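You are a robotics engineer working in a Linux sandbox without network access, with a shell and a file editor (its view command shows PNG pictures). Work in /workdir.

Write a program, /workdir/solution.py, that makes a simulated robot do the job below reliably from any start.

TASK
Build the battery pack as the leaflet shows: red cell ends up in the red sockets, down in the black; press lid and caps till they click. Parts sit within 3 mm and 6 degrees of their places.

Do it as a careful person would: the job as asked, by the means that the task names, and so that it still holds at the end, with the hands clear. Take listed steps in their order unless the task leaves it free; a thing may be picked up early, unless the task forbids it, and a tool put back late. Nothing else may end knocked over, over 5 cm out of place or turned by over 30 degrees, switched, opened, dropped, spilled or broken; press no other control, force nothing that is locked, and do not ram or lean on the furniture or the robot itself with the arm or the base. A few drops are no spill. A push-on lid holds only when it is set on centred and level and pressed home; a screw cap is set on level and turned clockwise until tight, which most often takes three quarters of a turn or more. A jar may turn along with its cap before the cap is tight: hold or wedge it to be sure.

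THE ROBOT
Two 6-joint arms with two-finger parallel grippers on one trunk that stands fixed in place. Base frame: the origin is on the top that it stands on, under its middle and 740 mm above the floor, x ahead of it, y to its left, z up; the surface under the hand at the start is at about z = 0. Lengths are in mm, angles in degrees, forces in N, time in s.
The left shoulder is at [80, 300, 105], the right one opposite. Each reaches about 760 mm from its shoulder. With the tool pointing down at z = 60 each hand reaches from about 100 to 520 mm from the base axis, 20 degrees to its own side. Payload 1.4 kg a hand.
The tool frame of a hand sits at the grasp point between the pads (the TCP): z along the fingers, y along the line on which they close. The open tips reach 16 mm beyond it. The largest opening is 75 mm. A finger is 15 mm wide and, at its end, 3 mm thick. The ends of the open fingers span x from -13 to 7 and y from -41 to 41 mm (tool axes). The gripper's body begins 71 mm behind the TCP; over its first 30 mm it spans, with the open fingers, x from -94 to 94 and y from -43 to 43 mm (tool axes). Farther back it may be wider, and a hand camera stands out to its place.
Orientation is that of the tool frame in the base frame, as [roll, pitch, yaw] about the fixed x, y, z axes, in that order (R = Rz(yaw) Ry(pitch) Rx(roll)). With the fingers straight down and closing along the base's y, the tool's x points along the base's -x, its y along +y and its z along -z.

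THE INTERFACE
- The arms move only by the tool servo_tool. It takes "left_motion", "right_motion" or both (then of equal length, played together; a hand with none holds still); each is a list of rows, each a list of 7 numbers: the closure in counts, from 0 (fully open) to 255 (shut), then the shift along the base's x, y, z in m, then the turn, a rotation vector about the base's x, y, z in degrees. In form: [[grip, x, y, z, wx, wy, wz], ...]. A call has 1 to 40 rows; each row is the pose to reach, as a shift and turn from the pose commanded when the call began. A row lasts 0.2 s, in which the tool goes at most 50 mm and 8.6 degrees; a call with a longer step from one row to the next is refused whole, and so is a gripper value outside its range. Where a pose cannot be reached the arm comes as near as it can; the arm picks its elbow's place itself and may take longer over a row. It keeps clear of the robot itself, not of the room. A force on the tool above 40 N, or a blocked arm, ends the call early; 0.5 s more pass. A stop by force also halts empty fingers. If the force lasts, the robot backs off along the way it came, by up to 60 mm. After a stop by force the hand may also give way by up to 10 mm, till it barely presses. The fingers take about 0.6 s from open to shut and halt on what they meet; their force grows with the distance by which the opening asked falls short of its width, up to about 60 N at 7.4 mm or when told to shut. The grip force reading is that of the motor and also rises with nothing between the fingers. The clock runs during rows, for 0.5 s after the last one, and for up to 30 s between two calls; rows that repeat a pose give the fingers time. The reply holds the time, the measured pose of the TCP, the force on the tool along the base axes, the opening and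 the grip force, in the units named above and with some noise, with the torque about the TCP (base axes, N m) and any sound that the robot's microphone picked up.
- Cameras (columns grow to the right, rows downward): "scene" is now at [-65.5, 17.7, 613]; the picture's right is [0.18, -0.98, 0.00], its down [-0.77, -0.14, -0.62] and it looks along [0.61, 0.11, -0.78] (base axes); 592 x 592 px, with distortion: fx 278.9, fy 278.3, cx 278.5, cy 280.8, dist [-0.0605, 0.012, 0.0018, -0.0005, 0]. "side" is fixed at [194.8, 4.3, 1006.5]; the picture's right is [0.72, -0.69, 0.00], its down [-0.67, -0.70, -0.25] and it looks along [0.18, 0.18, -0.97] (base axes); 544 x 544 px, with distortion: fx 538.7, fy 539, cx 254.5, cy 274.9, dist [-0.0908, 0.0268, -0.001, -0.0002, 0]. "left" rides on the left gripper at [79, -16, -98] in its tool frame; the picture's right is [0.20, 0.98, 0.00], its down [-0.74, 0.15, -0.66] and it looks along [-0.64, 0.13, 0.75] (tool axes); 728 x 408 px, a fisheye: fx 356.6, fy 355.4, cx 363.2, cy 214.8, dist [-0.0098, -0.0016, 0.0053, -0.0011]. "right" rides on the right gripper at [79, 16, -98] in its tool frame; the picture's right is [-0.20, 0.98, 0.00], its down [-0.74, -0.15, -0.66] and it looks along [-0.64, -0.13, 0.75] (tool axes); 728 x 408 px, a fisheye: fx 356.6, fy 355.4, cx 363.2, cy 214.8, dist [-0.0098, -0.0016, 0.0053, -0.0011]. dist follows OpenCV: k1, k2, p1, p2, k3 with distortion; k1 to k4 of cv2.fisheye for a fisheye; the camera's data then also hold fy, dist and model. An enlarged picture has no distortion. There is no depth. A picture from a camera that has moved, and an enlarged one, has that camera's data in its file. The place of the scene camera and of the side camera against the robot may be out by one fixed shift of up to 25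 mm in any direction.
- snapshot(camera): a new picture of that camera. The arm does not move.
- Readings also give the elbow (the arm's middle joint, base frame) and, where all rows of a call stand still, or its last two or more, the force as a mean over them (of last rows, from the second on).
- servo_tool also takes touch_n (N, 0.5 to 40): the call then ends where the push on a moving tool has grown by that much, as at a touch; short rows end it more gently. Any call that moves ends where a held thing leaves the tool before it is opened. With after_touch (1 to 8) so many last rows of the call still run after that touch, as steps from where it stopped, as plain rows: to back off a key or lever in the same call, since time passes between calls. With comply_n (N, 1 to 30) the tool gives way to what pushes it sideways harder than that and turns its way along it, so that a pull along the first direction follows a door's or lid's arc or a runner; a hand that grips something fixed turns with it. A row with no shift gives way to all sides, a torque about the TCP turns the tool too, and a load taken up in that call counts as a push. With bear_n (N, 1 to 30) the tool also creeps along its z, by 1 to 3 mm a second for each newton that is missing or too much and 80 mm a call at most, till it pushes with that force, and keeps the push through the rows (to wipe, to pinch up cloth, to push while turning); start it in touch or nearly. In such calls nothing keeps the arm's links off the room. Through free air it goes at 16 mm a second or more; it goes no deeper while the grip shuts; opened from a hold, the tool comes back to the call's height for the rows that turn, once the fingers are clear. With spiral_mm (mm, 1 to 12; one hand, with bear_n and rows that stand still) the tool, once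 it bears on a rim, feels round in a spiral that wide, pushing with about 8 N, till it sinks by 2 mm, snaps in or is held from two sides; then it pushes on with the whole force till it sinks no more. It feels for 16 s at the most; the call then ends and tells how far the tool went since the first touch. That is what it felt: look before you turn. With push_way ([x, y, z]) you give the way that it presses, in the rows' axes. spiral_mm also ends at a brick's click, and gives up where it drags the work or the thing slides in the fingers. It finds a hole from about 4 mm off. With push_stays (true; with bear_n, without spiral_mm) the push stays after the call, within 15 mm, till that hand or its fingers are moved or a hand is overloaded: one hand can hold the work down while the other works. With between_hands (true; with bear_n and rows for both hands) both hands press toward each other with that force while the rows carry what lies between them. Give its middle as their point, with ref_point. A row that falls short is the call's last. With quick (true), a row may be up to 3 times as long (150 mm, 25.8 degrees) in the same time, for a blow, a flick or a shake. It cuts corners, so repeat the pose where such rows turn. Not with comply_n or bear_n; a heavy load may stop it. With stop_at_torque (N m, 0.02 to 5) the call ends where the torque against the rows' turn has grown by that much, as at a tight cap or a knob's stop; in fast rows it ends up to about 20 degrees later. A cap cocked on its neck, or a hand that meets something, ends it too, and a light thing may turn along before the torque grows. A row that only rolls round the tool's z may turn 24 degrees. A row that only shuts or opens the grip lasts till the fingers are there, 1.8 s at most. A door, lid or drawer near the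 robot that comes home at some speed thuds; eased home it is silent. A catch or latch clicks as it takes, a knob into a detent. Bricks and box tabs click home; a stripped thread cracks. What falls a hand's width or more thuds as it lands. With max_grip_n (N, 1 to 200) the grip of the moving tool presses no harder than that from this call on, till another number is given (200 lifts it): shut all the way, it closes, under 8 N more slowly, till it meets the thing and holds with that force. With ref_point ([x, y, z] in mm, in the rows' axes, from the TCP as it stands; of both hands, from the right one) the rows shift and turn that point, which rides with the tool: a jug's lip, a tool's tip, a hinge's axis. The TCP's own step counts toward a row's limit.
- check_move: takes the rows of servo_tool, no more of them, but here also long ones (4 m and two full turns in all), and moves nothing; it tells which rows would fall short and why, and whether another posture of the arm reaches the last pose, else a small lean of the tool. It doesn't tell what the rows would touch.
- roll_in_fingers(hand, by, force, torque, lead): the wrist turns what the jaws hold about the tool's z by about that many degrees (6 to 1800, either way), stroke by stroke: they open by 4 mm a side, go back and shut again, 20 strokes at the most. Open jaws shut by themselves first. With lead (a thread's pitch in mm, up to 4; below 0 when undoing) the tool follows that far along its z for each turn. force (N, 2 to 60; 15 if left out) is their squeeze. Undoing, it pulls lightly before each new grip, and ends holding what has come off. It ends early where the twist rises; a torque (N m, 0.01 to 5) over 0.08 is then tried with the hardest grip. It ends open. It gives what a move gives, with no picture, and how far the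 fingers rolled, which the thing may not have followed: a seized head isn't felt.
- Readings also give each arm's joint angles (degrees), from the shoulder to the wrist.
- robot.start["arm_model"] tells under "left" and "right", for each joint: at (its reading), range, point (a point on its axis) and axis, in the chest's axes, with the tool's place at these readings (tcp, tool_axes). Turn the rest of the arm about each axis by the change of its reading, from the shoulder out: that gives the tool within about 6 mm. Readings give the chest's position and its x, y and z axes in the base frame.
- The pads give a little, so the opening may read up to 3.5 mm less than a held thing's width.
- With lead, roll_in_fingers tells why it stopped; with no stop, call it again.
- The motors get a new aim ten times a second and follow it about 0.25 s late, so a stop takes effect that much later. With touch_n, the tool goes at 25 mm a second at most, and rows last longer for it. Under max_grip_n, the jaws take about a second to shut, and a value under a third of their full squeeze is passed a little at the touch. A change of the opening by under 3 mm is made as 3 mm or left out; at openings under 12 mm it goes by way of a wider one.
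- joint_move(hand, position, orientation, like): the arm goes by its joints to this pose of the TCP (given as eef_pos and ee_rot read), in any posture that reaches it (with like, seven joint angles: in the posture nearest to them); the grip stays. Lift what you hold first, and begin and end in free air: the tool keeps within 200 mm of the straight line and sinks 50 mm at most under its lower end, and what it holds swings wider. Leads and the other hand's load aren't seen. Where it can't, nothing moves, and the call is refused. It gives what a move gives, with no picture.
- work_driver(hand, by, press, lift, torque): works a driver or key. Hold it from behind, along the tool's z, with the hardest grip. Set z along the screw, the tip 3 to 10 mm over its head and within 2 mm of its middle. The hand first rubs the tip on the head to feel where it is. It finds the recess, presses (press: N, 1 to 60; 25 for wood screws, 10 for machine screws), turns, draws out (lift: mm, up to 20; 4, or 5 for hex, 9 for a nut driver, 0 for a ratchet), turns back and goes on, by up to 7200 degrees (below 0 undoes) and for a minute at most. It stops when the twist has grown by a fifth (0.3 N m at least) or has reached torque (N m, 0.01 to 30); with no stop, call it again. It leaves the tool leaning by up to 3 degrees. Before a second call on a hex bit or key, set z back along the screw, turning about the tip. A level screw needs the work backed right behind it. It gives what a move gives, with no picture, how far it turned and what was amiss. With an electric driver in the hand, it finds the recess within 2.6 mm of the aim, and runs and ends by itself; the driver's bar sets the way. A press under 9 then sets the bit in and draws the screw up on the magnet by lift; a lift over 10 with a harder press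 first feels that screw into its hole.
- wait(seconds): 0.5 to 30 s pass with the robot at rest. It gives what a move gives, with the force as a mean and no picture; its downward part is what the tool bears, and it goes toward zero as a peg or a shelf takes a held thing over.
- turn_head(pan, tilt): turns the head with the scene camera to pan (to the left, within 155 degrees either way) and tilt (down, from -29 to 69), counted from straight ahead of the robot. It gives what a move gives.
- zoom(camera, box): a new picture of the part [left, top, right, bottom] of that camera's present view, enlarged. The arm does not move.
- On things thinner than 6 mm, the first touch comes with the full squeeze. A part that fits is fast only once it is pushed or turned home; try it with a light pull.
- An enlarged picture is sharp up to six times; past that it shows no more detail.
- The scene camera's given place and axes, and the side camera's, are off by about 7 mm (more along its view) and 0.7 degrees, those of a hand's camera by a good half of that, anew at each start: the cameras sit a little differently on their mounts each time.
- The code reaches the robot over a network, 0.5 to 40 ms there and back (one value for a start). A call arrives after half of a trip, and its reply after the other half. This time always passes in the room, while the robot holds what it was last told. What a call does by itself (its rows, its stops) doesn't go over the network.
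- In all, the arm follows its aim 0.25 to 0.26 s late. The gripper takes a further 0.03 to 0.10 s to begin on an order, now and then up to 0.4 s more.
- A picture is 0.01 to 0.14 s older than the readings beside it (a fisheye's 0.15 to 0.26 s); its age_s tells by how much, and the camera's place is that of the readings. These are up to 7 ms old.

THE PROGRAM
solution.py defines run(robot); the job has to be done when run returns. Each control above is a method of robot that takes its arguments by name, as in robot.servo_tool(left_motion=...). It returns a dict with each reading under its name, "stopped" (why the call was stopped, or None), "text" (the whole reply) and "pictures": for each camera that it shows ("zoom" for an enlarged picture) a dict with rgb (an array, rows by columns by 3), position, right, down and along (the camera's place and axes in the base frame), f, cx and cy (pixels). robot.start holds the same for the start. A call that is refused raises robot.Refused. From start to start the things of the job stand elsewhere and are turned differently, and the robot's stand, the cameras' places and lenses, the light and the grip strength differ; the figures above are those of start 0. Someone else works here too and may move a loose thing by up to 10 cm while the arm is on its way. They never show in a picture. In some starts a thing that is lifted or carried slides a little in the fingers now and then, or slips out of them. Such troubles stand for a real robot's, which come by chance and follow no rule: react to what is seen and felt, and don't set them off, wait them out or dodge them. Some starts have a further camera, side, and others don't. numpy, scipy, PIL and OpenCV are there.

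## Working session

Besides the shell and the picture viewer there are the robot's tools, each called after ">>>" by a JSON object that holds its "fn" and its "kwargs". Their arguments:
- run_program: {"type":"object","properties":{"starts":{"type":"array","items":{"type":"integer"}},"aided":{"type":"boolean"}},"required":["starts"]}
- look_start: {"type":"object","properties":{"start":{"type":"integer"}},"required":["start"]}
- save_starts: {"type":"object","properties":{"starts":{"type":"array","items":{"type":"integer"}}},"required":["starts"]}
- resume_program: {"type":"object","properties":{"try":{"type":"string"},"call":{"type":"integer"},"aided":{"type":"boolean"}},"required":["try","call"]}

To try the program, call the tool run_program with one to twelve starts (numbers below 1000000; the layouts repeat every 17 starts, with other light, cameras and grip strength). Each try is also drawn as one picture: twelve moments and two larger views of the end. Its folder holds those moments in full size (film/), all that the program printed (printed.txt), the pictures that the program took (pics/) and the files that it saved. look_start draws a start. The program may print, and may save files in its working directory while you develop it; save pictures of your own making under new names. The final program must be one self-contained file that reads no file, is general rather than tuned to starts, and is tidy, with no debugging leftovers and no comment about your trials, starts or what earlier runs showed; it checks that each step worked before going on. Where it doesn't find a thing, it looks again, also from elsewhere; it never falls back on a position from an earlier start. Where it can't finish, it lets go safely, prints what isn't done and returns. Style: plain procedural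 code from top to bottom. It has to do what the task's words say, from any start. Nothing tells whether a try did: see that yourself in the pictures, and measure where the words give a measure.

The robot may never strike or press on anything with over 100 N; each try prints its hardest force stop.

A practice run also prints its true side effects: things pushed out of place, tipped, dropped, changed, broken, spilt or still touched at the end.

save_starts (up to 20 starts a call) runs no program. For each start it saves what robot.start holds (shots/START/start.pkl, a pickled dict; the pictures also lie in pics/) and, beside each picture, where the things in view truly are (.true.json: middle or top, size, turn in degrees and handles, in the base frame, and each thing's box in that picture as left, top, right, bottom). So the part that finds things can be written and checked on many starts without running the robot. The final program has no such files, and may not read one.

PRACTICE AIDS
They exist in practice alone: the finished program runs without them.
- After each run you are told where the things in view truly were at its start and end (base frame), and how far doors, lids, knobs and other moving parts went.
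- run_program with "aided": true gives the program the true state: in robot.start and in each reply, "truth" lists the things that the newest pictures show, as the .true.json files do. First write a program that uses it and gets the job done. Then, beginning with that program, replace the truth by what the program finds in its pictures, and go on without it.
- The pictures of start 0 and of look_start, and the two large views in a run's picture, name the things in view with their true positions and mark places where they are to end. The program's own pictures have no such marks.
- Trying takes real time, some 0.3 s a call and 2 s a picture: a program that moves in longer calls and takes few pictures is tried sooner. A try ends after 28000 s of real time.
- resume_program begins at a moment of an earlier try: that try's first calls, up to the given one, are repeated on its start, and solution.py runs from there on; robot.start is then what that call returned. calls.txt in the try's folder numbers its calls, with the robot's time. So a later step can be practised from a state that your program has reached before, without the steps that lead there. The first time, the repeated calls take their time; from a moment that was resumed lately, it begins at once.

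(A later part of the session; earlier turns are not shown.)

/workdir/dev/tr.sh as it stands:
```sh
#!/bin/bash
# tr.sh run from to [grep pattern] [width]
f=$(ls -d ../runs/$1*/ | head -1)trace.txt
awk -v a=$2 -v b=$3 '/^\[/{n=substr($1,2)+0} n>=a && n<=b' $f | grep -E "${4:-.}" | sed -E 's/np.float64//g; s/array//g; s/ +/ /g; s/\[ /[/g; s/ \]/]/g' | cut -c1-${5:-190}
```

```bash
cd /workdir/dev; cat p6_find.py
```

```text
# ---------------------------------------------------------------- finding things anywhere in a picture

KIT = dict(leaflet=1, holder=1, rack=1, lid=1, stand=1, cell=8, bridge=4, board=1, red_cap=1, black_cap=1)
MAIN_PAINT = dict(leaflet="white", holder="grey", rack="wood", lid="orange", stand="wood", cell="teal",
                  bridge="yellow", board="green", red_cap="red", black_cap="black")
GRID = dict(leaflet=25, holder=10, rack=8, lid=7, stand=6, cell=3.5, bridge=4.5, board=5, red_cap=3.5, black_cap=3.5)
UP, OVER, SIDE, END = np.eye(4), turn(EX, 180), turn(EY, 90), turn(EX, 90)
LYING = dict(leaflet=[(UP, 360)], holder=[(UP, 360)], rack=[(UP, 180)], stand=[(UP, 180)], board=[(SIDE, 360), (OVER, 180)],
             lid=[(UP, 180), (OVER, 180), (END, 360)], cell=[(UP, 0), (OVER, 0), (SIDE, 360)],
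             bridge=[(UP, 180), (OVER, 180), (SIDE, 360), (END, 360)],
             red_cap=[(SIDE, 360), (UP, 0), (OVER, 0)], black_cap=[(SIDE, 360), (UP, 0), (OVER, 0)])
FIXTURES = ("leaflet", "holder", "rack", "stand")
WALL_BEHIND = 225.0
BARE = np.zeros((130, 200), bool)
GHOSTS = []


def skin_of(form):
    """Points spread evenly over a shape, with their normals and paints."""
    found, up = [], shift(0, 0, 1e5)
    size = np.ptp(form["points"], axis=0)
    spacing = np.sqrt(2 * size @ np.roll(size, 1) / 500)
    for way in np.vstack([np.eye(3), -np.eye(3)]):
        u, v = np.roll(way, 1), np.roll(way, 2)
        a, b = np.mgrid[-form["radius"]:form["radius"]:spacing, -form["radius"]:form["radius"]:spacing].reshape(2, -1, 1)
        eye = apply(up, form["middle"] + 2e4 * way)
        d = unit(a * u + b * v - 2e4 * way)
        depth, paint, body, normal = cast([(form, up)], eye, d)
        found.append(np.c_[apply(inv(up), eye + d * depth[:, None]), normal, paint][(body == 0) & (normal @ way > 0.7)])
    found = np.random.default_rng(0).permutation(np.vstack(found))
    return dict(points=found[:, :3], normals=found[:, 3:6], paints=found[:, 6].astype(int), area=spacing ** 2)


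SKINS = {kind: skin_of(form) for kind, form in SHAPES.items()}


def resting(kind, R):
    """The pose in which a thing, turned so, rests on the bench with its middle over the origin."""
    if kind in ("leaflet", "holder"):
        return R
    middle = apply(R, SHAPES[kind]["middle"])
    return shift(-middle[0], -middle[1], -apply(R, SHAPES[kind]["points"])[:, 2].min()) @ R


def lacking(kind):
    return KIT[kind] - sum(thing["kind"] == kind for thing in THINGS + ASIDE)


def bench_cells(points):
    return tuple(np.clip((points[..., :2] + [250, 1000]) // 10, 0, np.array(BARE.shape) - 1).astype(int).T)


def within_work(points):
    """Within reach of an arm, and not behind the wall."""
    ok = np.hypot(points[..., 0] - 60, np.abs(points[..., 1]) - 300) < 880
    if named("leaflet"):
        ok &= apply(inv(place_of(named("leaflet"))), points)[..., 0] > -WALL_BEHIND
    return ok


def bench_room(points):
    """How far points lie inside the edge of the bench, as far as it has been seen."""
    cells = np.argwhere(BARE) * 10.0 + [-245, -995]
    if len(cells) < 500:
        return np.full(len(points), 1e3)
    sides = ConvexHull(cells).equations
    return -(points[:, :2] @ sides[:, :2].T + sides[:, 2]).max(1)


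def votes_of(pic):
    """For a thinned picture: how far each pixel speaks for each paint (-1 to 1; 0 where it is hidden or explained)."""
    C, scene, step = eye_of(pic), whole_scene(), pic["step"]
    colours = pic["colours"][::step, ::step]
    h, w = colours.shape[:2]
    px = np.mgrid[:h, :w][::-1].reshape(2, -1).T * step
    d = rays(pic, px) @ C[:3, :3].T
    ground = on_level(pic, C, px, 0)
    useful = in_picture(pic, px, 2) & (within_work(ground) | within_work(on_level(pic, C, px, min(260, C[2, 3] / 2))))
    body = np.full(h * w, len(scene))
    body[useful] = cast(scene, C[:3, 3], d[useful])[2]
    body = body.reshape(h, w)
    z = np.linalg.norm((colours[:, :, None] - COLOURS[:, :3]) / COLOURS[:, 3:], axis=-1)
    plain = z[..., [PAINT[p] for p in ("table", "grey", "black", "red", "teal", "yellow", "orange", "green", "wood")]]
    votes = np.clip(np.minimum(np.minimum(4 - z, z[..., :1] - z), plain.min(-1, keepdims=True) + 2 - z), -1, 1)
    votes = np.maximum(votes, np.where(z[..., :1] > 5, -0.4, -1))
    known = cv2.dilate((body >= len(THINGS)).astype(np.uint8), np.ones((5, 5), np.uint8)) > 0
    for number, thing in enumerate(THINGS):
        if np.any(body == number):
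            own = np.unique(SKINS[thing["kind"]]["paints"])
            own = own[own != PAINT["any"]]
            near = cv2.dilate((body == number).astype(np.uint8), np.ones((5, 5), np.uint8)) > 0
            known |= near & ((votes[..., own].max(-1) > -0.3) | (thing["kind"] == "leaflet"))
    votes[known] = 0
    votes[..., PAINT["any"]] = 0
    bare = ((body < 0) & (z[..., 0] < 2.5)).astype(np.uint8)
    return dict(votes=votes, known=known, ground=ground, px=px, bare=cv2.erode(bare, np.ones((3, 3), np.uint8)) > 0)


def note_bare(votes):
    """Adds to the map of the bare bench what a picture shows of it."""
    _, labels, sizes, _ = cv2.connectedComponentsWithStats(cv2.dilate(votes["bare"].astype(np.uint8), np.ones((3, 3), np.uint8)))
    large = np.isin(labels, 1 + np.flatnonzero(sizes[1:, 4] > 0.15 * sizes[1:, 4].max(initial=0)))
    ground = votes["ground"][(large & votes["bare"]).ravel()]
    BARE[bench_cells(ground[within_work(ground)])] = True


def rate(pic, votes, kind, T, most=150):
    """For many poses: the area that speaks for the thing, that as a share of the area in view, and the share in view."""
    skin, C = SKINS[kind], eye_of(pic)
    k = np.flatnonzero(skin["paints"] != PAINT["any"])
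    area, k = skin["area"] * max(len(k) / most, 1), k[:most]
    M = (inv(C) @ T).astype(np.float32)
    P = skin["points"][k].astype(np.float32) @ M[:, :3, :3].transpose(0, 2, 1) + M[:, None, :3, 3]
    weight = np.maximum(-np.einsum("tij,nj,ti->tn", M[:, :3, :3], skin["normals"][k], unit(M[:, :3, 3]), optimize=True), 0)
    h, w = votes["known"].shape
    u, v = np.moveaxis(np.clip(np.rint(project(pic, P) / pic["step"]), 0, [w - 1, h - 1]).astype(int), -1, 0)
    total, shown = np.sum(weight * votes["votes"][v, u, skin["paints"][k]], 1), np.sum(weight * ~votes["known"][v, u], 1)
    return total * area, total / np.maximum(shown, 1e-6), shown / np.maximum(weight.sum(1), 1e-6)


def flats(x, y, yaw):
    T = np.tile(np.eye(4), (len(x), 1, 1))
    T[:, :3, :3], T[:, 0, 3], T[:, 1, 3] = spin(2, yaw), x, y
    return T


def seeds_of(pic, votes, kind, height):
    """Places on a grid near which the picture shows the main paint of a thing, and nothing known."""
    shown = (votes["votes"][..., PAINT[MAIN_PAINT[kind]]] > 0.5).astype(np.uint8)
    shown = cv2.morphologyEx(shown, cv2.MORPH_OPEN, np.ones((2, 2), np.uint8))
    points = on_level(pic, eye_of(pic), votes["px"][shown.ravel() > 0], height) if shown.any() else np.zeros((0, 3))
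    points = points[within_work(points) & (np.linalg.norm(points - eye_of(pic)[:3, 3], axis=1) < 4 * pic["f"])]
    points = points[(bench_room(points) > -10) | (kind == "leaflet")]
    return np.unique(np.rint(points[:, :2] / GRID[kind]), axis=0) * GRID[kind]


def best_turns(pic, votes, kind, rest, period, seeds):
    """Tries a resting thing at many places, turned every way, and gives the poses that go best with the colours."""
    rng, found = np.random.default_rng(0), []
    pitch = np.clip(np.degrees(1.5 * GRID[kind] / SHAPES[kind]["radius"]), 8, 20)
    seeds, yaws = seeds[rng.permutation(len(seeds))[:900]], np.arange(0, max(period, 1), pitch)
    tried = np.c_[np.repeat(seeds, len(yaws), 0), np.tile(yaws, len(seeds))]
    score = np.concatenate([rate(pic, votes, kind, flats(*part.T) @ rest, 70)[0]
                            for part in np.array_split(tried, len(tried) // 4000 + 1)]) if len(seeds) else np.zeros(1)
    while score.max() > 0 and len(found) < 2 + 2 * KIT[kind]:
        best = tried[score.argmax()]
        score[(np.linalg.norm(tried[:, :2] - best[:2], axis=1) < 3 * GRID[kind]) & (np.abs(wrap(tried[:, 2] - best[2])) < 60)] = 0
        for spread in (0.8, 0.4, 0.2):
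            near = best + spread * rng.normal(size=(40, 3)) * [GRID[kind], GRID[kind], pitch * (period > 0)]
            best = near[np.argsort(-rate(pic, votes, kind, flats(*near.T) @ rest, 400)[0])[:4]].mean(0)
        found.append(flat(*best) @ rest)
    return found


def guesses(pic, votes, kind):
    """The poses, at rest on the bench, on the holder or the rack, or in a hole of either, that the colours speak for."""
    found, form, small = [], SHAPES[kind], kind not in FIXTURES
    blocks = packed(whole_scene()[:len(THINGS)] + [(STANDS, UP)])
    for floor in (0.0, DECK - 1.5) if small else (0.0,):
        for number, (R, period) in enumerate(LYING[kind]):
            rest = resting(kind, R)
            rest = shift(*-apply(rest, form["middle"])[:2], floor) @ rest
            seeds = seeds_of(pic, votes, kind, DECK if kind == "holder" else apply(rest, form["middle"])[2])
            if floor and len(seeds):
                seeds = seeds[distances(at_height(seeds, 19)[:, None], 0.0, blocks) < -2]
            for T in best_turns(pic, votes, kind, rest, period, seeds):
                inside = distances(at_height(apply(T, [form["middle"]])[:, :2], floor + 6)[None], 0.0, blocks)[0] < -2
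                found += [] if inside else [(T, 1.0 if number == 0 and not floor else 0.7)]
    if kind == "cell" and named("rack"):
        found += [(place_of(named("rack")) @ shift(x, y, 37.5) @ R, 1.5) for x, y in RACK_HOLES for R in (UP, OVER)]
    if kind != "black_cap" and named("holder"):
        found += [(place_of(named("holder")) @ seat["T"], 1.5) for seat in open_seats() if seat["kind"] == kind]
    return found


def rest_spread(kind, T):
    """How well the pose of a thing is known from its resting alone. Hard by another thing it may lean on that."""
    low = apply(T, SKINS[kind]["points"])
    leans = kind not in FIXTURES and any(
        other["on"] is None and other["kind"] not in ("leaflet", "rack")
        and np.min(np.linalg.norm(low[:, None, :2] - apply(other["T"], SKINS[other["kind"]]["points"][:250])[:, :2], axis=-1)) < 3
        for other in THINGS if np.linalg.norm(other["T"][:2, 3] - T[:2, 3]) < 200)
    height, tilt = (2.5, 5.0) if leans else (0.3, 1.0) if kind in ("board", "leaflet") or low[:, 2].min() > 3 else (0.2, 0.25)
    return variances(300, 300, height, tilt, tilt, 100)


def trial(pic, kind, T, slack=1.0):
    """Fits a thing that is only supposed to be at T. Gives its pose and how much of its outline was found."""
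    scene, form, C = whole_scene() + [(SHAPES[kind], T)], SHAPES[kind], eye_of(pic)
    F = shift(*apply(T, form["middle"]))
    cov = np.minimum(rest_spread(kind, T), slack ** 2 * variances([0.6 * GRID[kind]] * 3, [np.degrees(0.8 * GRID[kind] / form["radius"])] * 3))
    H = inv(lever(F)) @ eye_slopes(pic)
    seen = fit(pic, C, scene, [len(scene) - 1], F, cov + H @ BELIEF["cov"] @ H.T * np.outer(*[[0, 0, 1, 1, 1, 0]] * 2))
    return (T, 0.0) if seen is None or seen["count"] < 10 else (seen["move"] @ T, seen["share"])


def find_in(pic, kinds, in_view=0.6, outline=0.7):
    """Adds the lacking things of these kinds of which the picture shows at least such a share, with such a share of its outline."""
    votes = None
    for kind in kinds:
        if lacking(kind) <= 0:
            continue
        votes = votes or votes_of(pic)
        options = guesses(pic, votes, kind)
        while options and lacking(kind) > 0:
            votes = votes or votes_of(pic)
            poses = np.array([T for T, _ in options])
            area, share, shown = rate(pic, votes, kind, poses, 400)
            area *= np.array([weight for _, weight in options]) * (share > 0.2) * (shown > in_view)
            if area.max() <= 0:
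                break
            middles = poses[:, :3, :3] @ SHAPES[kind]["middle"] + poses[:, :3, 3]
            sights = unit(middles - eye_of(pic)[:3, 3])
            apart = np.linalg.norm(np.cross(sights, middles[area.argmax()] - eye_of(pic)[:3, 3]), axis=1)
            rivals = [i for i in np.argsort(-area)[:12] if apart[i] < 2.5 * GRID[kind] and area[i] > 0.5 * area.max()][:4]
            fitted = [trial(pic, kind, poses[i]) for i in rivals]
            colour = rate(pic, votes, kind, np.array([T for T, _ in fitted]), 400)[1]
            merit = [edges + c + 0.5 * area[i] / area.max() for (_, edges), c, i in zip(fitted, colour, rivals)]
            best = int(np.argmax(merit))
            T, edges = fitted[best]
            trace("guess", kind, T[:3, 3], "area", area[rivals], "edges", np.array([e for _, e in fitted]), "colour", colour, "shown", shown[rivals])
            ghost = any(k == kind and np.linalg.norm(p - T[:3, 3]) < 25 for k, p in GHOSTS)
            if edges > (0.8 if ghost else 0.5 if kind in FIXTURES else outline) and colour[best] > 0.15:
                adopt(pic, kind, T, poses[rivals[best]])
                votes = None
            options = [option for i, option in enumerate(options) if i not in rivals and area[i] > 0]


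def adopt(pic, kind, T, rest):
    """Takes a thing that was fitted at T, resting as in the pose rest, into what is believed."""
    cov = rest_spread(kind, rest)
    thing = add_thing(kind, T, variances([4] * 3, [6] * 3))
    seen = examine(pic, thing)
    if seen is None or seen["share"] < 0.4:
        return forget(thing)
    enlist(thing["name"], variances([300] * 3, [100] * 3))
    correct(seen["H"], seen["info"], seen["pull"])
    up = thing["T"][:3, :3] @ rest[2, :3]
    off = np.r_[0, 0, rest[2, 3] - thing["T"][2, 3], np.degrees(np.cross(up, EZ))]
    info = inv(cov) * np.diag([0, 0, 1, 1, 1, 0])
    correct(np.eye(len(BELIEF["cov"]))[BELIEF["rows"][thing["name"]]], info, info @ off)
    thing["sure"] = kind == "leaflet" or (seen["share"] > 0.7 and seen["count"] > 25)
    for other in [t for t in THINGS if t["on"] is None and t["kind"] not in FIXTURES and kind in ("holder", "rack")]:
        if distances(at_height([other["T"][:2, 3]], 10)[None], 0.0, packed([(SHAPES[kind], thing["T"])]))[0] < 8:
            forget(other)
    while kind == "holder" and ASIDE:
        THINGS.append(ASIDE.pop())
    for seat in open_seats() if named("holder") else ():
        if seat["kind"] == kind and misfit(thing, place_of(named("holder")) @ seat["T"]) < 1:
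            hand_over(thing, "holder")
            thing["seat"] = seat["name"]
    trace("adopt", thing["name"], place_of(thing)[:3, 3], round(seen["share"], 2), round(seen["count"]), thing["seat"])


def misfit(thing, T):
    """How far a thing is from a pose, as a share of what still counts as being there."""
    P, middle, kind = place_of(thing), SHAPES[thing["kind"]]["middle"], thing["kind"]
    distance = np.linalg.norm(apply(P, middle) - apply(T, middle))
    degrees = max(angle(P[:3, 2], T[:3, 2]), (kind not in ROUND) * (90 - abs(90 - angle(P[:3, 0], T[:3, 0]))))
    return max(distance / 5, degrees / 25) if kind in CAPS else max(distance / 3.5, degrees / 7)
```

```bash
cd /workdir/dev; cat p4_belief.py p5_look.py
```

```text
# ---------------------------------------------------------------- what is believed, and how well
# One Kalman filter holds the errors of both arms, of the cameras and of the things' poses. An arm's errors are
# a twist of its foot, and for each joint an offset, a sag under load and a backlash, and a rest that drifts.

NOW = {}
THINGS, ASIDE = [], []
ERROR = {}
ARMS = {}
BELIEF = dict(cov=np.zeros((0, 0)), rows={})
DRIFT = np.array([0.7, 0.7, 0.7, 0.13, 0.13, 0.13])
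ARM_SPREAD = np.r_[3, 3, 3, 0.5, 0.5, 0.5, [2.5] * 6, 0, 0.15, 0.25, 0.6, 0.6, 0, 0.15, 0.03, 0.03, 0.05, 0.08, 0.08, DRIFT]


def variances(*spread):
    return np.diag(np.square(np.hstack(spread), dtype=float))


def enlist(name, cov):
    """Forgets how well the named errors were known, and starts them anew."""
    if name not in BELIEF["rows"]:
        n = len(BELIEF["cov"])
        BELIEF["rows"][name], BELIEF["cov"] = slice(n, n + len(cov)), np.pad(BELIEF["cov"], (0, len(cov)))
    k, P = BELIEF["rows"][name], BELIEF["cov"]
    P[k], P[:, k] = 0, 0
    P[k, k] = cov


def loosen(thing, cov):
    k = BELIEF["rows"][thing["name"]]
    BELIEF["cov"][k, k] += cov


def begin(start):
    NOW.update(start, clicks=0)
    ERROR["scene"] = np.zeros(9)
    enlist("scene", variances([10] * 3, 5, 5, 8, [0.6] * 3))
    for hand in HANDS:
        tool = pose_of(hand, start)
        ERROR[hand], ERROR[hand + " camera"] = np.zeros(30), np.zeros(6)
        enlist(hand, variances(ARM_SPREAD))
        enlist(hand + " camera", variances([3.2] * 3, [0.35] * 3))
        ARMS[hand] = dict(read=tool, aim=tool, lash=np.zeros(6), grip=0.0, mount=inv(tool) @ camera_pose(start["pictures"][hand]))


def note_pose(hand, read):
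    """Takes a new reading of the tool's pose. The farther the arm went, the less is known of its drift."""
    distance, degrees = gap(ARMS[hand]["read"], read)
    keep = np.exp(-distance / 300 - degrees / 60)
    k, P = np.arange(BELIEF["rows"][hand].stop - 6, BELIEF["rows"][hand].stop), BELIEF["cov"]
    P[k] *= keep
    P[:, k] *= keep
    P[k, k] += (1 - keep ** 2) * DRIFT ** 2
    ERROR[hand][24:] *= keep
    ARMS[hand]["read"] = read


def lever(F):
    """Turns a small twist about frame F into the same twist about the base frame."""
    R = F[:3, :3]
    return np.block([[R, np.radians(np.cross(F[:3, 3], R.T).T)], [np.zeros((3, 3)), R]])


def joint_axes(hand, q):
    """Twist of each joint about the base frame, and the torque of the arm's weight on it."""
    F = links(hand, q)
    P, wrist = F[:, :3, 3], apply(F[3], -TCP_AT)
    axes = np.array([EZ, F[0, :3, 1], F[0, :3, 1], F[0, :3, 1], F[2, :3, 0], F[3, :3, 2]])
    points = np.array([FOOT[hand], P[0], P[1], P[2], wrist, wrist])
    weights = np.array([(P[0] + P[1]) / 2, (P[1] + P[2]) / 2, P[2], apply(F[3], [-44, 0, -130])])
    carried = np.array([0.012, 0.010, 0.004, 0.009]) * (np.arange(4) >= np.array([0, 0, 1, 3, 3, 3])[:, None])
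    moment = carried @ weights - carried.sum(1)[:, None] * points
    return np.vstack([np.radians(np.cross(points, axes)).T, axes.T]), np.sum(np.cross(moment, -EZ) * axes, 1)


def true_links(hand, read=None):
    """Where the links truly are when the tool's pose reads so."""
    e, read = ERROR[hand], ARMS[hand]["read"] if read is None else read
    q = backward(hand, read)[0]
    F = links(hand, q + e[6:12] + e[12:18] * joint_axes(hand, q)[1] + e[18:24] * ARMS[hand]["lash"])
    F[3] = F[3] @ twist(e[24:])
    return shift(*FOOT[hand]) @ twist(e[:6]) @ shift(*-FOOT[hand]) @ F


def tool_of(hand):
    return true_links(hand)[3]


def reading_for(hand, T):
    """What the tool's pose has to read for the tool to be truly at T."""
    read = T @ inv(tool_of(hand)) @ ARMS[hand]["read"]
    for _ in range(4):
        read = T @ inv(true_links(hand, read)[3]) @ read
    return read


def frame_of(carrier):
    if carrier is None:
        return np.eye(4)
    return tool_of(carrier) if carrier in HANDS else place_of(named(carrier))


def place_of(thing):
    return frame_of(thing["on"]) @ thing["T"]


def named(name):
    return next((thing for thing in THINGS if thing["name"] == name), None)


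def eye_of(pic):
    if pic["camera"] in HANDS:
        hand = pic["camera"]
        return tool_of(hand) @ ARMS[hand]["mount"] @ twist(ERROR[hand + " camera"])
    return shift(*ERROR["scene"][:3]) @ camera_pose(pic) @ twist(ERROR["scene"][3:])


def slopes(name):
    """How the pose of a tool or a thing changes, as a twist about the base frame, with all the errors."""
    H = np.zeros((6, len(BELIEF["cov"])))
    if name in HANDS:
        J, torque = joint_axes(name, backward(name, ARMS[name]["read"])[0])
        H[:, BELIEF["rows"][name]] = np.hstack([lever(shift(*FOOT[name])), J, J * torque, J * ARMS[name]["lash"],
                                                lever(tool_of(name))])
    elif name is not None:
        thing = named(name)
        H = slopes(thing["on"])
        H[:, BELIEF["rows"][name]] = lever(frame_of(thing["on"]) @ shift(*thing["T"][:3, 3]))
    return H


def eye_slopes(pic):
    camera = pic["camera"]
    H = slopes(camera if camera in HANDS else None)
    if camera in HANDS:
        H[:, BELIEF["rows"][camera + " camera"]] = lever(eye_of(pic))
    else:
        H[:, BELIEF["rows"]["scene"]] = np.hstack([np.eye(6, 3), lever(eye_of(pic))])
    return H


def nudged(T, e):
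    return pose(twist(e)[:3, :3] @ T[:3, :3], T[:3, 3] + e[:3])


def correct(H, info, pull):
    """Takes in a measurement of H times the errors, given by its information matrix and vector."""
    P = BELIEF["cov"]
    gain = P @ H.T @ np.linalg.inv(np.eye(len(H)) + info @ H @ P @ H.T)
    step = gain @ pull
    P = P - gain @ info @ H @ P
    BELIEF["cov"] = (P + P.T) / 2
    for name in ERROR:
        ERROR[name] += step[BELIEF["rows"][name]]
    for thing in THINGS:
        e, axis = step[BELIEF["rows"][thing["name"]]], thing["T"][:3, 2] * (thing["kind"] in ROUND)
        thing["T"] = nudged(thing["T"], np.r_[e[:3], e[3:] - axis * (axis @ e[3:])])


def doubt(a, b, F):
    """Covariance of the pose of a against b, as a twist about frame F."""
    H = inv(lever(F)) @ (slopes(a) - slopes(b))
    return H @ BELIEF["cov"] @ H.T


def hand_over(thing, carrier):
    """From now on the thing rides on a hand, on another thing or (None) on the bench."""
    T, before = place_of(thing), slopes(thing["name"])
    thing["on"], thing["T"] = carrier, inv(frame_of(carrier)) @ T
    A = np.eye(len(BELIEF["cov"]))
    A[BELIEF["rows"][thing["name"]]] = inv(lever(frame_of(carrier) @ shift(*thing["T"][:3, 3]))) @ (before - slopes(carrier))
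    BELIEF["cov"] = A @ BELIEF["cov"] @ A.T


def add_thing(kind, T, cov):
    names = [kind] + ["%s %d" % (kind, n) for n in range(2, 40)]
    name = next(name for name in names if all(t["name"] != name for t in THINGS + ASIDE))
    thing = dict(name=name, kind=kind, T=T, on=None, seat=None, sure=True, clicked=False, sense=0.0, failures=0)
    THINGS.append(thing)
    enlist(thing["name"], cov)
    return thing


# ---------------------------------------------------------------- looking at known things

CAPS = ("red_cap", "black_cap")
ROUND = ("cell",) + CAPS
FINGERS = {}


def fingers_of(hand):
    opening = round(2 * max(NOW[hand + "_grip_width"], 0)) / 2
    if opening not in FINGERS:
        FINGERS[opening] = fingers_shape(opening)
    return FINGERS[opening]


def whole_scene():
    """The things in their order, then both hands' fingers, then the rest of the robot."""
    frames = {hand: true_links(hand) for hand in HANDS}
    carriers = {None: np.eye(4), **{hand: frames[hand][3] for hand in HANDS}}
    carriers.update({t["name"]: t["T"] for t in THINGS if t["on"] is None})
    return ([(SHAPES[t["kind"]], carriers[t["on"]] @ t["T"]) for t in THINGS]
            + [(fingers_of(hand), frames[hand][3]) for hand in HANDS]
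            + [part for hand in HANDS for part in zip(LINKS[hand], frames[hand])] + [(STANDS, np.eye(4))])


def number_of(thing):
    return [t["name"] for t in THINGS].index(thing["name"])


def roughness(pic, C, F, radius):
    """Covariance of what a fit gets wrong however many edges it finds, about frame F."""
    sight = (F[:3, 3] - C[:3, 3]) @ F[:3, :3]
    blur = 0.1 + 0.25 * np.linalg.norm(sight) / pic["f"]
    R = variances([blur] * 3, [np.degrees(0.7 * blur / radius)] * 3)
    R[:3, :3] += np.outer(sight, sight) * (0.7 * blur / radius) ** 2
    return R


def examine(pic, thing):
    """Fits a thing, or the fingers of a hand, to a picture. Changes nothing that is believed."""
    scene, C = whole_scene(), eye_of(pic)
    name = thing if thing in HANDS else thing["name"]
    number = len(THINGS) + HANDS.index(name) if name in HANDS else number_of(thing)
    form, T = scene[number]
    F = T if name in HANDS else T @ shift(*form["middle"])
    H = inv(lever(F)) @ (slopes(name) - eye_slopes(pic))
    free = np.diag([1, 1, 1, 1, 1, float(name in HANDS or thing["kind"] not in ROUND)])
    rough = roughness(pic, C, F, form["radius"])
    expected = free @ (H @ BELIEF["cov"] @ H.T + rough) @ free
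    cov = 2 * expected
    J = pixel_slopes(pic, C, F, apply(T, form["points"][::7]))
    riders = [i for i, other in enumerate(THINGS) if other["on"] == name and name not in HANDS]
    seen = fit(pic, C, scene, [number] + riders, F, cov, search=np.einsum("nij,jk,nik->n", J, cov, J).mean() > 2.5 ** 2)
    if seen is None:
        return None
    info, pull = free @ seen["info"] @ free, free @ (seen["info"] @ seen["twist"] + seen["pull"])
    soften = np.linalg.inv(np.eye(6) + info @ rough)
    shrink = np.linalg.inv(np.eye(6) + info @ expected)
    v = seen["twist"]
    seen.update(H=H, F=F, T=seen["move"] @ T, info=soften @ info, pull=soften @ pull, surprise=v @ shrink @ info @ v,
                spread=np.sqrt(np.trace(expected[:3, :3])))
    return seen


def absorb(seen):
    weight = min(1.0, 12 / max(seen["surprise"], 1e-6))
    correct(seen["H"], weight * seen["info"], weight * seen["pull"])
```

```bash
cd /workdir/dev; cat p8_plan.py
```

```text
# ---------------------------------------------------------------- choosing grasps, and places to change the grasp
# A hold is: the closing axis, the width, places for the middle of the pads' ends, and a cost.

HOLDS = dict(
    cell=[(EY, 18, [(0, 0, z), (0, 0, -z)], cost) for z, cost in ((23, 0), (11, 0.2), (27, 1.2))] + [(EY, 18, [(0, 0, 0)], 0.4)],
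    red_cap=[(EY, 18, [(0, 0, 3)], 0), (EY, 18, [(0, 0, -1)], 0.3)],
    bridge=[(EX, 14, [(0, 0, 20.2), (0, 0, 22.7)], 0), (EY, 30, [(0, 0, 20.2), (0, 0, 22.7)], 0.4),
            (EX, 14, [(0, y, 22.7) for y in (-9, 9)], 1), (EX, 26, [(0, y, z) for y in (-22, 0, 22) for z in (4, 10.5)], 2),
            (EY, 62, [(x, 0, z) for x in (-6, 0, 6) for z in (2, 10.5)], 2.5), (EZ, 22, [(x, 0, 11) for x in (-2, 2)], 2.5)],
    lid=[(EY, 40, [(0, 0, 8), (0, 0, 10.5)], 0), (EY, 40, [(x, 0, z) for x in (-25, 25) for z in (8, 10.5)], 1.5)],
    board=[(EY, 44, [(x, 0, z) for x in (-3.5, -1.5, 1.5, 3.5) for z in (38, 48)], 0.3), (EX, 14, [(0, 0, 47)], 0),
           (EY, 44, [(x, 0, 52) for x in (-3.5, 0, 3.5)], 1.2), (EX, 14, [(0, y, 52) for y in (-8, 0, 8)], 1.2)])
HOLDS["black_cap"] = HOLDS["red_cap"]
PAD_END = 10.0
PICK_PLAY, DROP_PLAY = 10.0, 6.0


def grasps_of(kind, step):
    """Tool poses in the thing's frame, leaning in such steps, at which only the pads meet it."""
    found, own = [], packed([(SHAPES[kind], np.eye(4))])
    for axis, width, points, cost in HOLDS[kind]:
        first = EX if axis[2] else EZ
        for y in (axis, -axis) if axis[2] else (axis,):
            for lean in np.arange(0, 360, step):
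                z = apply(turn(axis, lean), -first)
                for point in points:
                    found += [(pose(np.c_[np.cross(y, z), y, z], point - (PAD_END + back) * z), width, cost + 0.15 * abs(back))
                              for back in ((0, 2.5) if kind in ROUND else (0,))]
    T, width, cost = (np.array(v) for v in zip(*found))
    free = np.zeros(len(T), bool)
    for w in np.unique(width):
        balls = hand_balls("left", w + 2.5)
        free[width == w] = distances(carried(T[width == w], balls), balls[:, 3], own, 2.0) > 0.4
    return dict(T=T[free], width=width[free], cost=cost[free])


GRASPS = {kind: [grasps_of(kind, step) for step in ((5, 2) if kind in CAPS + ("board",) else (10, 3))] for kind in HOLDS}


def twins(kind, T):
    """The poses in which the thing looks and works the same."""
    if kind in ROUND and abs(T[2, 2]) > 0.8:
        return T @ np.array([turn(EZ, a) for a in range(0, 360, 15)])
    if kind in ROUND:
        y = unit(np.cross(EZ, T[:3, 2]))
        T = pose(np.c_[np.cross(y, T[:3, 2]), y, T[:3, 2]], T[:3, 3])
    return np.array([T, T @ turn(EZ, 180)])


def station(kind, T, lift, play, cost=0.0, **more):
    """A place where a thing may be taken up or set down, rising straight up by lift, the jaws that much wider than it."""
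    return dict(poses=twins(kind, T), lift=lift, play=play, cost=cost, **more)


def ease(hand, T, lift, least=2.0):
    """What it costs the arm to work at each tool pose, the things left aside; endless where it can't."""
    cost = np.full(len(T), np.inf)
    corners = np.array([[6.5, 0, 16, -0.8], [-6.2, 0, 16, -0.8], [-86, 0, -61, 10.4], [87, 0, -108, 18.4]])
    k = np.flatnonzero((T[:, 2, 2] < -0.3) & (T[:, 2, :3] @ corners[:, :3].T + T[:, 2, 3:] > corners[:, 3] + 0.8 * least).all(1))
    room = postures(hand, T[k])[1]
    k, room = k[room > least], room[room > least]
    for step in (shift(0, 0, lift) @ T[k], T[k] @ shift(0, 0, -30)):
        room = np.minimum(room, postures(hand, step)[1] + 1)
    tilt = np.degrees(np.arccos(-T[k, 2, 2].clip(-1, 1)))
    cost[k] = np.where(room > least, 12 / np.maximum(room, 1) + (tilt / 45) ** 2, np.inf)
    return cost


def tightness(hand, T, opening, lift, solids, least=0.7):
    """What it costs to work so near to other things, or out of the hand camera's sight; endless where the arm would touch them."""
    balls, clear, k = hand_balls(hand, opening), np.full(len(T), 10.0), np.arange(len(T))
    for step in (T, T @ shift(0, 0, -14), shift(0, 0, lift) @ T, T @ shift(0, 0, -30)):
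        if len(k):
            near, height = clearance(hand, postures(hand, step[k])[0], balls, solids, 10.0)
            clear[k] = np.minimum(clear[k], np.where(near < height - 1e-3, near, 2.5 * height))
            k = k[clear[k] > least]
    cost = np.full(len(T), np.inf)
    if len(k):
        sight_line = np.linspace([0, 0, PAD_END], ARMS[hand]["mount"][:3, 3], 20)[3:]
        cost[k] = 4 / np.maximum(clear[k], 0.7) + 1.5 * (distances(carried(T[k], sight_line), 0.0, solids, 1.0) < 0.5)
    return cost


def cheapest(moves):
    return min((move for move in moves if move and np.isfinite(move["cost"])), key=lambda move: move["cost"], default=None)


def cheapest_chain(costs, starts, goals, then):
    """Stations and grips (hand and grasp), in turn, on the cheapest way from one of the first to one of the next stations.
    What is set down at one of the others is taken up again at the one that then names."""
    first, last, between = costs[:starts], costs[starts:starts + goals], costs[starts + goals:]
    to_go, steps = last.min(0), []
    for _ in range(3 if len(between) else 0):
        onward = between[then] + to_go
        via = between + onward.min(1, keepdims=True) + 5
        steps.append((np.where(via.min(0) < to_go, via.argmin(0), -1), onward.argmin(1)))
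        to_go = np.minimum(to_go, via.min(0))
    begin_at, grip = np.unravel_index(np.argmin(first + to_go), first.shape)
    total, chain = first[begin_at, grip] + to_go[grip], [(begin_at, grip)]
    for stops, next_grip in steps[::-1]:
        stop = stops[grip]
        if stop >= 0:
            chain += [(starts + goals + stop, grip), (starts + goals + then[stop], next_grip[stop])]
            grip = next_grip[stop]
    return total, chain + [(starts + last[:, grip].argmin(), grip)]


def plan(kind, starts, goals, between=(), fine=False):
    """The first move on the cheapest way from a start to a goal: hand, grasp, both stations and the thing's poses there."""
    stations, grasps, thing = starts + goals + list(between), GRASPS[kind][fine], starts[0]["thing"]
    if thing["on"] in HANDS:
        grasps = dict(T=np.vstack([grasps["T"], [inv(thing["T"])]]), width=np.r_[grasps["width"], thing["width"]], cost=np.r_[grasps["cost"], 0])
    n = len(grasps["T"])
    eases = [np.hstack([ease(hand, (s["poses"][:, None] @ grasps["T"]).reshape(-1, 4, 4), s["lift"]).reshape(-1, n)
                        + grasps["cost"] / 2 + s["cost"] for hand in HANDS]) for s in stations]
    checked = np.zeros((len(stations), 2 * n), bool)
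    if thing["on"] in HANDS:
        eases[0][:], checked[0] = np.where(np.arange(2 * n) == (1 + HANDS.index(thing["on"])) * n - 1, 0, np.inf), True
    costs = np.array([e.min(0) for e in eases])
    solids, then = {}, [i - s.get("back", 0) for i, s in enumerate(between)]
    for rounds in range(300):
        total, chain = cheapest_chain(costs, len(starts), len(goals), then)
        if not np.isfinite(total):
            return None
        doubtful = [(i, chain[j ^ 1][0], grip) for j, (i, grip) in enumerate(chain) if not checked[i, grip]]
        if not doubtful:
            (a, grip), (b, _) = chain[:2]
            trace("plan", kind, "rounds", rounds, "moves", len(chain) // 2, "cost", round(float(total), 1), [round(float(costs[c]), 1) for c in chain])
            start, goal, twin = stations[a], stations[b], eases[b][:, grip].argmin()
            return dict(hand=HANDS[grip // n], grasp=grasps["T"][grip % n], width=grasps["width"][grip % n], cost=total,
                        thing=start["thing"], start=start, at=start["poses"][eases[a][:, grip].argmin()],
                        goal=goal, to=goal["poses"][twin], rest=stations[b - goal.get("back", 0)]["poses"][twin])
        for i, partner, grip in doubtful:
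            hand, s = HANDS[grip // n], stations[i]
            alike = np.flatnonzero(~checked[i] & (np.arange(2 * n) // n == grip // n) & np.isfinite(costs[i] + costs[partner])
                                   & np.tile(grasps["width"] == grasps["width"][grip % n], 2))
            grips = np.union1d(alike[np.argsort((costs[i] + costs[partner])[alike])[:max(8, 60 // len(s["poses"])) * (1 + 2 * fine)]], [grip])
            twin, column = np.nonzero(np.isfinite(eases[i][:, grips]))
            column = grips[column]
            without = tuple(t["thing"]["name"] for t in (starts if len(starts) == 1 else [s]) if "thing" in t)
            if (hand, without) not in solids:
                solids[hand, without] = obstacles(hand, without)
            eases[i][twin, column] += tightness(hand, s["poses"][twin] @ grasps["T"][column % n],
                                                grasps["width"][grip % n] + s["play"], s["lift"], solids[hand, without])
            costs[i], checked[i, grips] = eases[i].min(0), True
    return None


def free_spots(thing, count=9):
    """Bare places on the bench, well away from other things and from each other, and handy for the arms."""
    points = np.mgrid[90:600:15, -600:601:15].reshape(2, -1).T
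    points = np.c_[points, np.full(len(points), 8.0)]
    size = SHAPES[thing["kind"]]["radius"]
    seen = cv2.blur(BARE.astype(np.float32), (7, 7))[bench_cells(points)]
    points = points[(seen > 0.6) & (bench_room(points) > size + 50) & within_work(points)]
    scene = [part for part, t in zip(whole_scene(), THINGS) if t is not thing and t["on"] not in HANDS]
    room = distances(points[:, None], 0.0, packed(scene + [(STANDS, np.eye(4)), (WALL, place_of(named("leaflet")))]), 200.0) - size
    reach = np.array([np.linalg.norm(points[:, :2] - FOOT[hand][:2], axis=1) for hand in HANDS])
    merit = np.minimum(room, 80) - 0.4 * np.abs(reach - 330).min(0) + 25 * (reach.max(0) < 520)
    merit[room < 18] = -np.inf
    spots = []
    while len(spots) < count and np.isfinite(merit.max(initial=-np.inf)):
        spots.append(points[merit.argmax(), :2])
        merit[np.linalg.norm(points[:, :2] - spots[-1], axis=1) < 70] = -np.inf
    return spots


def tipped(kind, T, axis, degrees):
    """A resting thing, tipped about one of its level axes onto an edge, from where it rocks back when it is let go."""
    points, R = apply(T, SHAPES[kind]["points"]), turn(T[:3, :3] @ axis, degrees)
    foot = points[points[:, 2] < points[:, 2].min() + 0.5]
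    edge = foot[apply(R, foot)[:, 2] < apply(R, foot)[:, 2].min() + 0.05].mean(0)
    return shift(*edge) @ R @ shift(*-edge) @ T


def stopovers(thing, fine=False):
    """Stations at which a thing may be set down for a new grasp; among the fine ones, also tipped."""
    kind, found = thing["kind"], []
    for x, y in free_spots(thing, 4 if fine else 9):
        for R, period in LYING[kind][:1 if kind in ("lid", "board") else 3]:
            axes = [EY] if kind in CAPS else [a for a in np.eye(3) if abs(R[2, :3] @ a) < 0.5] if kind == "bridge" else []
            tips = [(axis, degrees) for axis in axes for degrees in (-18, 18) if fine]
            for yaw in range(0, max(period, 1), 20):
                level = station(kind, flat(x, y, yaw) @ resting(kind, R), 12, PICK_PLAY, 0.5 * (kind == "cell"), sink=0)
                found += [level] + [dict(level, poses=np.array([tipped(kind, T, *tip) for T in level["poses"]]), cost=3.0, back=i + 1)
                                    for i, tip in enumerate(tips)]
    if kind == "board" and named("stand"):
        found.append(station(kind, place_of(named("stand")) @ shift(0, 0, STAND_FLOOR), 20 - STAND_FLOOR + 8, DROP_PLAY, 1.0,
                             sink=20 - STAND_FLOOR, base="stand"))
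    return found


STAND_FLOOR = 6.0


def seats():
    """The job, step by step: the kind of thing, its pose on the holder and how deep it sinks onto or into its place."""
    steps = [[("cell", shift(x, ROW_Y, 39.5) @ OVER, 18.0) for x in COLUMNS],
             [("cell", shift(x, -ROW_Y, 39.5), 18.0) for x in COLUMNS],
             [("bridge", shift(x, 0, 63.0), 9.0) for x in COLUMNS],
             [("board", shift(SLOT_X, 0, 7.0), 18.0)],
             [("lid", shift(0, 0, 86.8), 7.5)],
             [("red_cap", shift(TERMINAL_X, -ROW_Y, DECK + 11.7), 9.0), ("black_cap", shift(TERMINAL_X, ROW_Y, DECK + 11.7), 9.0)]]
    return [[dict(kind=kind, T=T, sink=sink, name="%s at (%d, %d)" % (kind.replace("_", " "), T[0, 3], T[1, 3]))
             for kind, T, sink in step] for step in steps]


SEATS = seats()


def open_seats():
    """The empty places of the first step that isn't done."""
    for step in SEATS:
        empty = [seat for seat in step if not any(thing["seat"] == seat["name"] for thing in THINGS + ASIDE)]
        if empty:
            return empty
    return []


# ---------------------------------------------------------------- choosing where to press, to look from and to shove

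LEANS = np.array([turn(EZ, way) @ turn(EY, 180 - tilt) @ turn(EZ, roll) for tilt in (0, 10, 20, 30, 38, 45, 52, 60, 66)
                  for way in range(0, 360 if tilt else 1, 15) for roll in range(0, 360, 15)])


def top_of(thing):
    """The point of a thing that lies straight over its middle."""
    T, form = place_of(thing), SHAPES[thing["kind"]]
    above = apply(T, form["middle"] + [0, 0, 16 * (thing["kind"] == "board")]) + 100 * EZ
    return above - EZ * cast([(shape([s for s in form["solids"] if not s["mark"]]), T)], above, -EZ[None])[0][0]


def pointing_at(point):
    """Tool poses at which the lowest corner of the shut fingertips is at a point."""
    T = LEANS.copy()
    corner = np.c_[np.clip(-T[:, 2, :2] / 0.15, -1, 1) * [6.3, 3.1], np.full(len(T), 16.0)]
    T[:, :3, 3] = point - np.einsum("nij,nj->ni", T[:, :3, :3], corner)
    return T


def pinching(thing, opening):
    """Tool poses at which the pads, closing level from any side, have a thing between them."""
    T, form = LEANS[np.abs(LEANS[:, 2, 1]) < 0.01].copy(), SHAPES[thing["kind"]]
    T[:, :3, 3] = apply(place_of(thing), form["middle"]) + EZ - PAD_END * T[:, :3, 2]
    balls = hand_balls("left", opening)
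    return T[distances(carried(T, balls), balls[:, 3], packed([(form, place_of(thing))]), 10.0) > 4]


def handiest(hand, T, opening, solids, cost=0.0, most=50):
    """The easiest of many tool poses, with their costs; only those at which the arm touches nothing."""
    cost = cost + ease(hand, T, 8)
    k = np.argsort(cost)[:8 * most]
    k = k[np.isfinite(cost[k])]
    k = np.r_[k[:most // 2], k[most // 2::5]]
    cost = cost[k] + tightness(hand, T[k], opening, 8, solids)
    order = np.argsort(cost)[:min(most, np.isfinite(cost).sum())]
    return T[k[order]], cost[order]


def plan_press(thing):
    """The hand and the tool pose for pressing on a thing's top."""
    T, found = pointing_at(top_of(thing)), []
    for hand in HANDS:
        detour = np.abs(postures(hand, T)[0] - posture_of(hand)).max(1) / 100
        noise = thing["failures"] * np.random.default_rng(thing["failures"]).random(len(T))
        poses, costs = handiest(hand, T, 0.0, obstacles(hand, (thing["name"],)), detour + noise + (1 + T[:, 2, 2]) * 4)
        found += [(cost, hand, tool) for tool, cost in zip(poses, costs) if backward(hand, bearing(hand, tool, 45))[1] > 0][:1]
    return min(found, key=lambda entry: entry[0])[1:] if found else None


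def plan_look(thing):
    """The hand and the posture for a near and free view of a thing."""
    points = apply(place_of(thing), SKINS[thing["kind"]]["points"][:12])
    points = points[np.argsort(-points[:, 2])[:6]]
    others, found = [part for part, t in zip(whole_scene(), THINGS) if t is not thing], []
    T = shift(*points.mean(0)) @ np.vstack([LEANS @ shift(0, 0, -back) for back in (90, 150, 230)])
    for hand in HANDS:
        Q, room = postures(hand, T)
        k = np.flatnonzero((room > 4) & (T[:, 2, 3] > 100))
        sights = (T[k] @ ARMS[hand]["mount"])[:, :3, 3] - points[:, None]
        hidden = np.mean([cast(others, p, unit(s))[0] < np.linalg.norm(s, axis=1) for p, s in zip(points, sights)], 0)
        cost = (6 * hidden + np.linalg.norm(sights[0], axis=1) / 60 + np.abs(angle(sights[0], EZ) - 40) / 25
                + np.abs(Q[k] - posture_of(hand)).max(1) / 100 + 10 / room[k])
        best = np.argsort(cost)[:300:3]
        clear, height = clearance(hand, Q[k[best]], hand_balls(hand, jaws_of(hand)), obstacles(hand)) if len(k) else (0, 0)
        found += [(cost[i], hand, Q[k[i]]) for i in best[np.flatnonzero((clear > 25) & (height > 80))[:1]]]
    return min(found, key=lambda entry: entry[0])[1:] if found else None


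def plan_shove(thing):
    """A way to slide a thing that can't be taken up to a better place: a round one pinched, a flat one under the fingertips."""
    opening = 46.0 if thing["kind"] in ROUND else 0.0
    tools = pinching(thing, opening) if opening else pointing_at(top_of(thing))
    points = apply(place_of(thing), SKINS[thing["kind"]]["points"][:120])
    others = packed([part for part, t in zip(whole_scene(), THINGS) if t is not thing] + [(STANDS, UP)])
    slides = np.array([apply(turn(EZ, way), length * EX) for way in range(0, 360, 15) for length in (35, 60, 90, 125, 160)])
    shares = np.array([0, 0.1, 0.25, 0.4, 0.55, 0.7, 0.85, 1])
    room = np.array([distances(points + share * slides[:, None], 0.0, others) for share in shares])
    free = np.all(room >= np.minimum(room[0] - 1.5 + 8 * shares[:, None], 7), 0)
    ends = points.mean(0) + slides
    free &= (bench_room(ends) > 70) & (cv2.blur(BARE.astype(np.float32), (5, 5))[bench_cells(ends)] > 0.3)
    reach = np.min([np.abs(np.linalg.norm(ends[:, :2] - FOOT[hand][:2], axis=1) - 360) for hand in HANDS], 0)
    price = (np.maximum(reach, 80) - 2 * np.minimum(room[-1], 45) + 0.1 * np.linalg.norm(slides, axis=1)) / 25
    found = []
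    for hand in HANDS:
        solids = obstacles(hand, (thing["name"],))
        T, costs = handiest(hand, tools, opening, solids, most=30)
        for i in [i for i in np.argsort(price) if free[i]][:25] if len(T) else ():
            total = costs + price[i] + 0.5 * ease(hand, shift(*slides[i]) @ T, 8)
            for share in (0.25, 0.5, 0.75, 1):
                k = np.flatnonzero(np.isfinite(total))
                total[k] += tightness(hand, shift(*share * slides[i]) @ T[k], opening, 8, solids) / 4
            found.append(dict(cost=total.min(), hand=hand, thing=thing, tool=T[total.argmin()], slide=slides[i], opening=opening))
    return cheapest(found)
```

```bash
cd /workdir/dev; ./tr.sh 025_start76 440 482 'MOVE|not |after|lower|forget|slip|drive|sight board|TRUTH' 170 | tail -42
```

```text
[441] drive left rows 3 off [0.04 -0.11 0.08] [0.1 -0.5 -0.49] F [2.8 -4. -0.9] w 40.3 
[442] drive left rows 3 off [0.04 -0.11 0.] [0.03 -0.58 -0.08] F [-0.5 -0.2 -0.3] w 40.3 
[443] drive left rows 6 off [0.06 -0.1 -0.26] [-0.65 0.61 1.03] F [-2.8 5.2 0.] w 40.3 {'touch_n': 20.0} 
[444] drive left rows 8 off [-0.41 -0.33 0.08] [0.35 -1.39 1.93] F [2.4 -4.2 0.8] w 29.2 {'max_grip_n': 30.0} 
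[445] drive left rows 4 off [0.09 0.09 0.03] [-0.02 -0.05 -1.02] F [0. 0. -2.] w 29.2 
[445] MOVE left bridge 2 left [355.84 -223.28 10.85] -> bridge at (51, 0) [337.32 189.9 63.27] tilt 41 41 grasp [-5.35 0. 32.84]
[447] drive left rows 34 off [0.07 0.11 -0.29] [-0.52 -1.07 1.] F [2.2 -2. 1.8] w 29.2 
[449] drive left rows 4 off [0.47 -0.57 -0.03] [0.3 0.97 1.59] F [-0.2 0.7 1.3] w 29.2 
[450] drive left rows 3 off [0.03 -0.19 0.16] [0.59 0.2 0.26] F [-1.4 0.5 1.9] w 29.2 
[451] drive left rows 3 off [-0.05 0.21 0.19] [1.15 -0.34 -0.6] F [1. -0.2 -1.7] w 29.2 
[452] drive left rows 3 off [0.08 0.3 0.11] [0.43 -0.53 -0.29] F [0.8 -0.8 -1.6] w 29.2 
[454] drive left rows 3 off [0.11 0.3 0.19] [-0.07 0.45 -0.44] F [1.7 -3.3 1.6] w 29.2 
[455] drive left rows 3 off [-0.3 -0.22 -0.27] [0.24 -0.23 0.3] F [-1.9 0.8 -1.5] w 29.2 
[457] before lowering bridge 2 [0.27 0.16 0.22 0.22 0.24 0.26]
 TRUTH bridge 2 err [-0.4 -0.7 0.4] true [337.0, 190.0, 86.0] tilt 1
[458] drive left rows 5 off [-0.35 -0.1 -0.06] [0.4 0.62 1.24] F [-0.3 0. 1.5] w 29.2 {'touch_n': 22.0} 
[458] lower 3.0 left 4.2 [-0.3 0. 1.5]
[459] drive left rows 4 off [-0.11 -0.31 -0.06] [1.15 1.15 2.45] F [0.7 -1.3 4.3] w 29.2 {'touch_n': 22.0} 
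[459] lower -1.5 left 1.1 [0.7 -1.3 4.3]
[460] drive left rows 1 off [0.03 -0.16 -0.01] [0.49 0.39 1.01] F [0.1 0. 1.3] w 29.2 
[461] drive left rows 5 off [0.03 -0.16 -0.01] [0.49 0.39 1.01] F [-0.3 0.4 -0.6] w 36.0 {'max_grip_n': 30.0} 
[462] drive left rows 6 off [-0.11 0.14 -0.12] [0.07 -0.2 0.04] F [0.5 0.2 -1.6] w 36.0 
[463] after release bridge 2 True 0.18
 TRUTH bridge 2 err [-0.1 -0.7 -0.1] true [337.0, 190.0, 75.0] tilt 0
[463] MOVE left board None [437.69 77.24 6.61] -> board at (108, 0) [292.68 154.52 7.17] tilt 39 50 grasp [11.16 0. 54.43]
[464] drive left rows 5 off [-0. -0.15 -0.19] [-0.23 -0.5 0.64] F [1.5 -1.2 0.3] w 54.0 {'max_grip_n': 30.0} 
[466] drive left rows 26 off [-0.17 -0.47 0.05] [0.05 1.03 1.13] F [-1.4 3. -0.7] w 54.0 
[467] sight board share 0.56 count 328 surprise 2 spread 1.2 [-0.17 0.22 -1.14 0.14 0.14 0.26]
[468] drive left rows 3 off [0.01 -0.23 -0.18] [0.28 2.09 0.46] F [3.8 -4.9 1.1] w 54.0 
[469] sight board share 0.52 count 315 surprise 1 spread 1.1 [-0.39 0.36 -0.62 -0.03 -0.01 -0.]
[470] drive left rows 3 off [-0.27 -0.41 0.1] [0.53 0.56 1.71] F [-0.7 1. -0.1] w 54.0 
[471] sight board share 0.49 count 294 surprise 5 spread 0.9 [0.32 -0.28 -0.57 0.29 -0.04 0.1]
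 TRUTH board err [1.4 0.4 -0.1] true [410.0, 66.0, 7.0] tilt 90
[472] drive left rows 3 off [-0.18 0.04 -0.14] [0.63 0.48 0.19] F [-3.5 3. 0.4] w 54.0 
[473] drive left rows 3 off [-0.17 0.04 -0.14] [0.71 0.5 0.29] F [-1.9 2.5 0.2] w 54.0 
[474] drive left rows 3 off [-0.17 0.04 -0.24] [0.11 0.1 0.19] F [0.4 -1.5 0.8] w 54.0 
[475] drive left rows 6 off [-0.07 -0.02 0.12] [0.33 0.12 1.01] F [-1. -0.7 0.6] w 54.0 {'touch_n': 20.0} 
[476] drive left rows 8 off [-0.07 -0.02 0.02] [-0.37 0.22 0.11] F [0.7 -1.2 2.4] w 42.8 {'max_grip_n': 30.0} 
[477] drive left rows 4 off [0.13 0.16 0.02] [0.21 0.17 -0.57] F [-0.8 0.6 -0.2] w 31.0 stopped in row 4 (left hand): the held thing left the tool; the commanded pose is 
[478] drive left rows 4 off [0.07 0.03 -0.04] [-0.3 0.3 -0.2] F [1.9 -1.5 0.5] w 31.0 
[478] forget board [437.38 77.63 17.46]
[481] drive left rows 57 off [-0. -0. 0.2] [0.01 -0.57 -0.16] F [0. 0.3 0.4] w 31.0 
```

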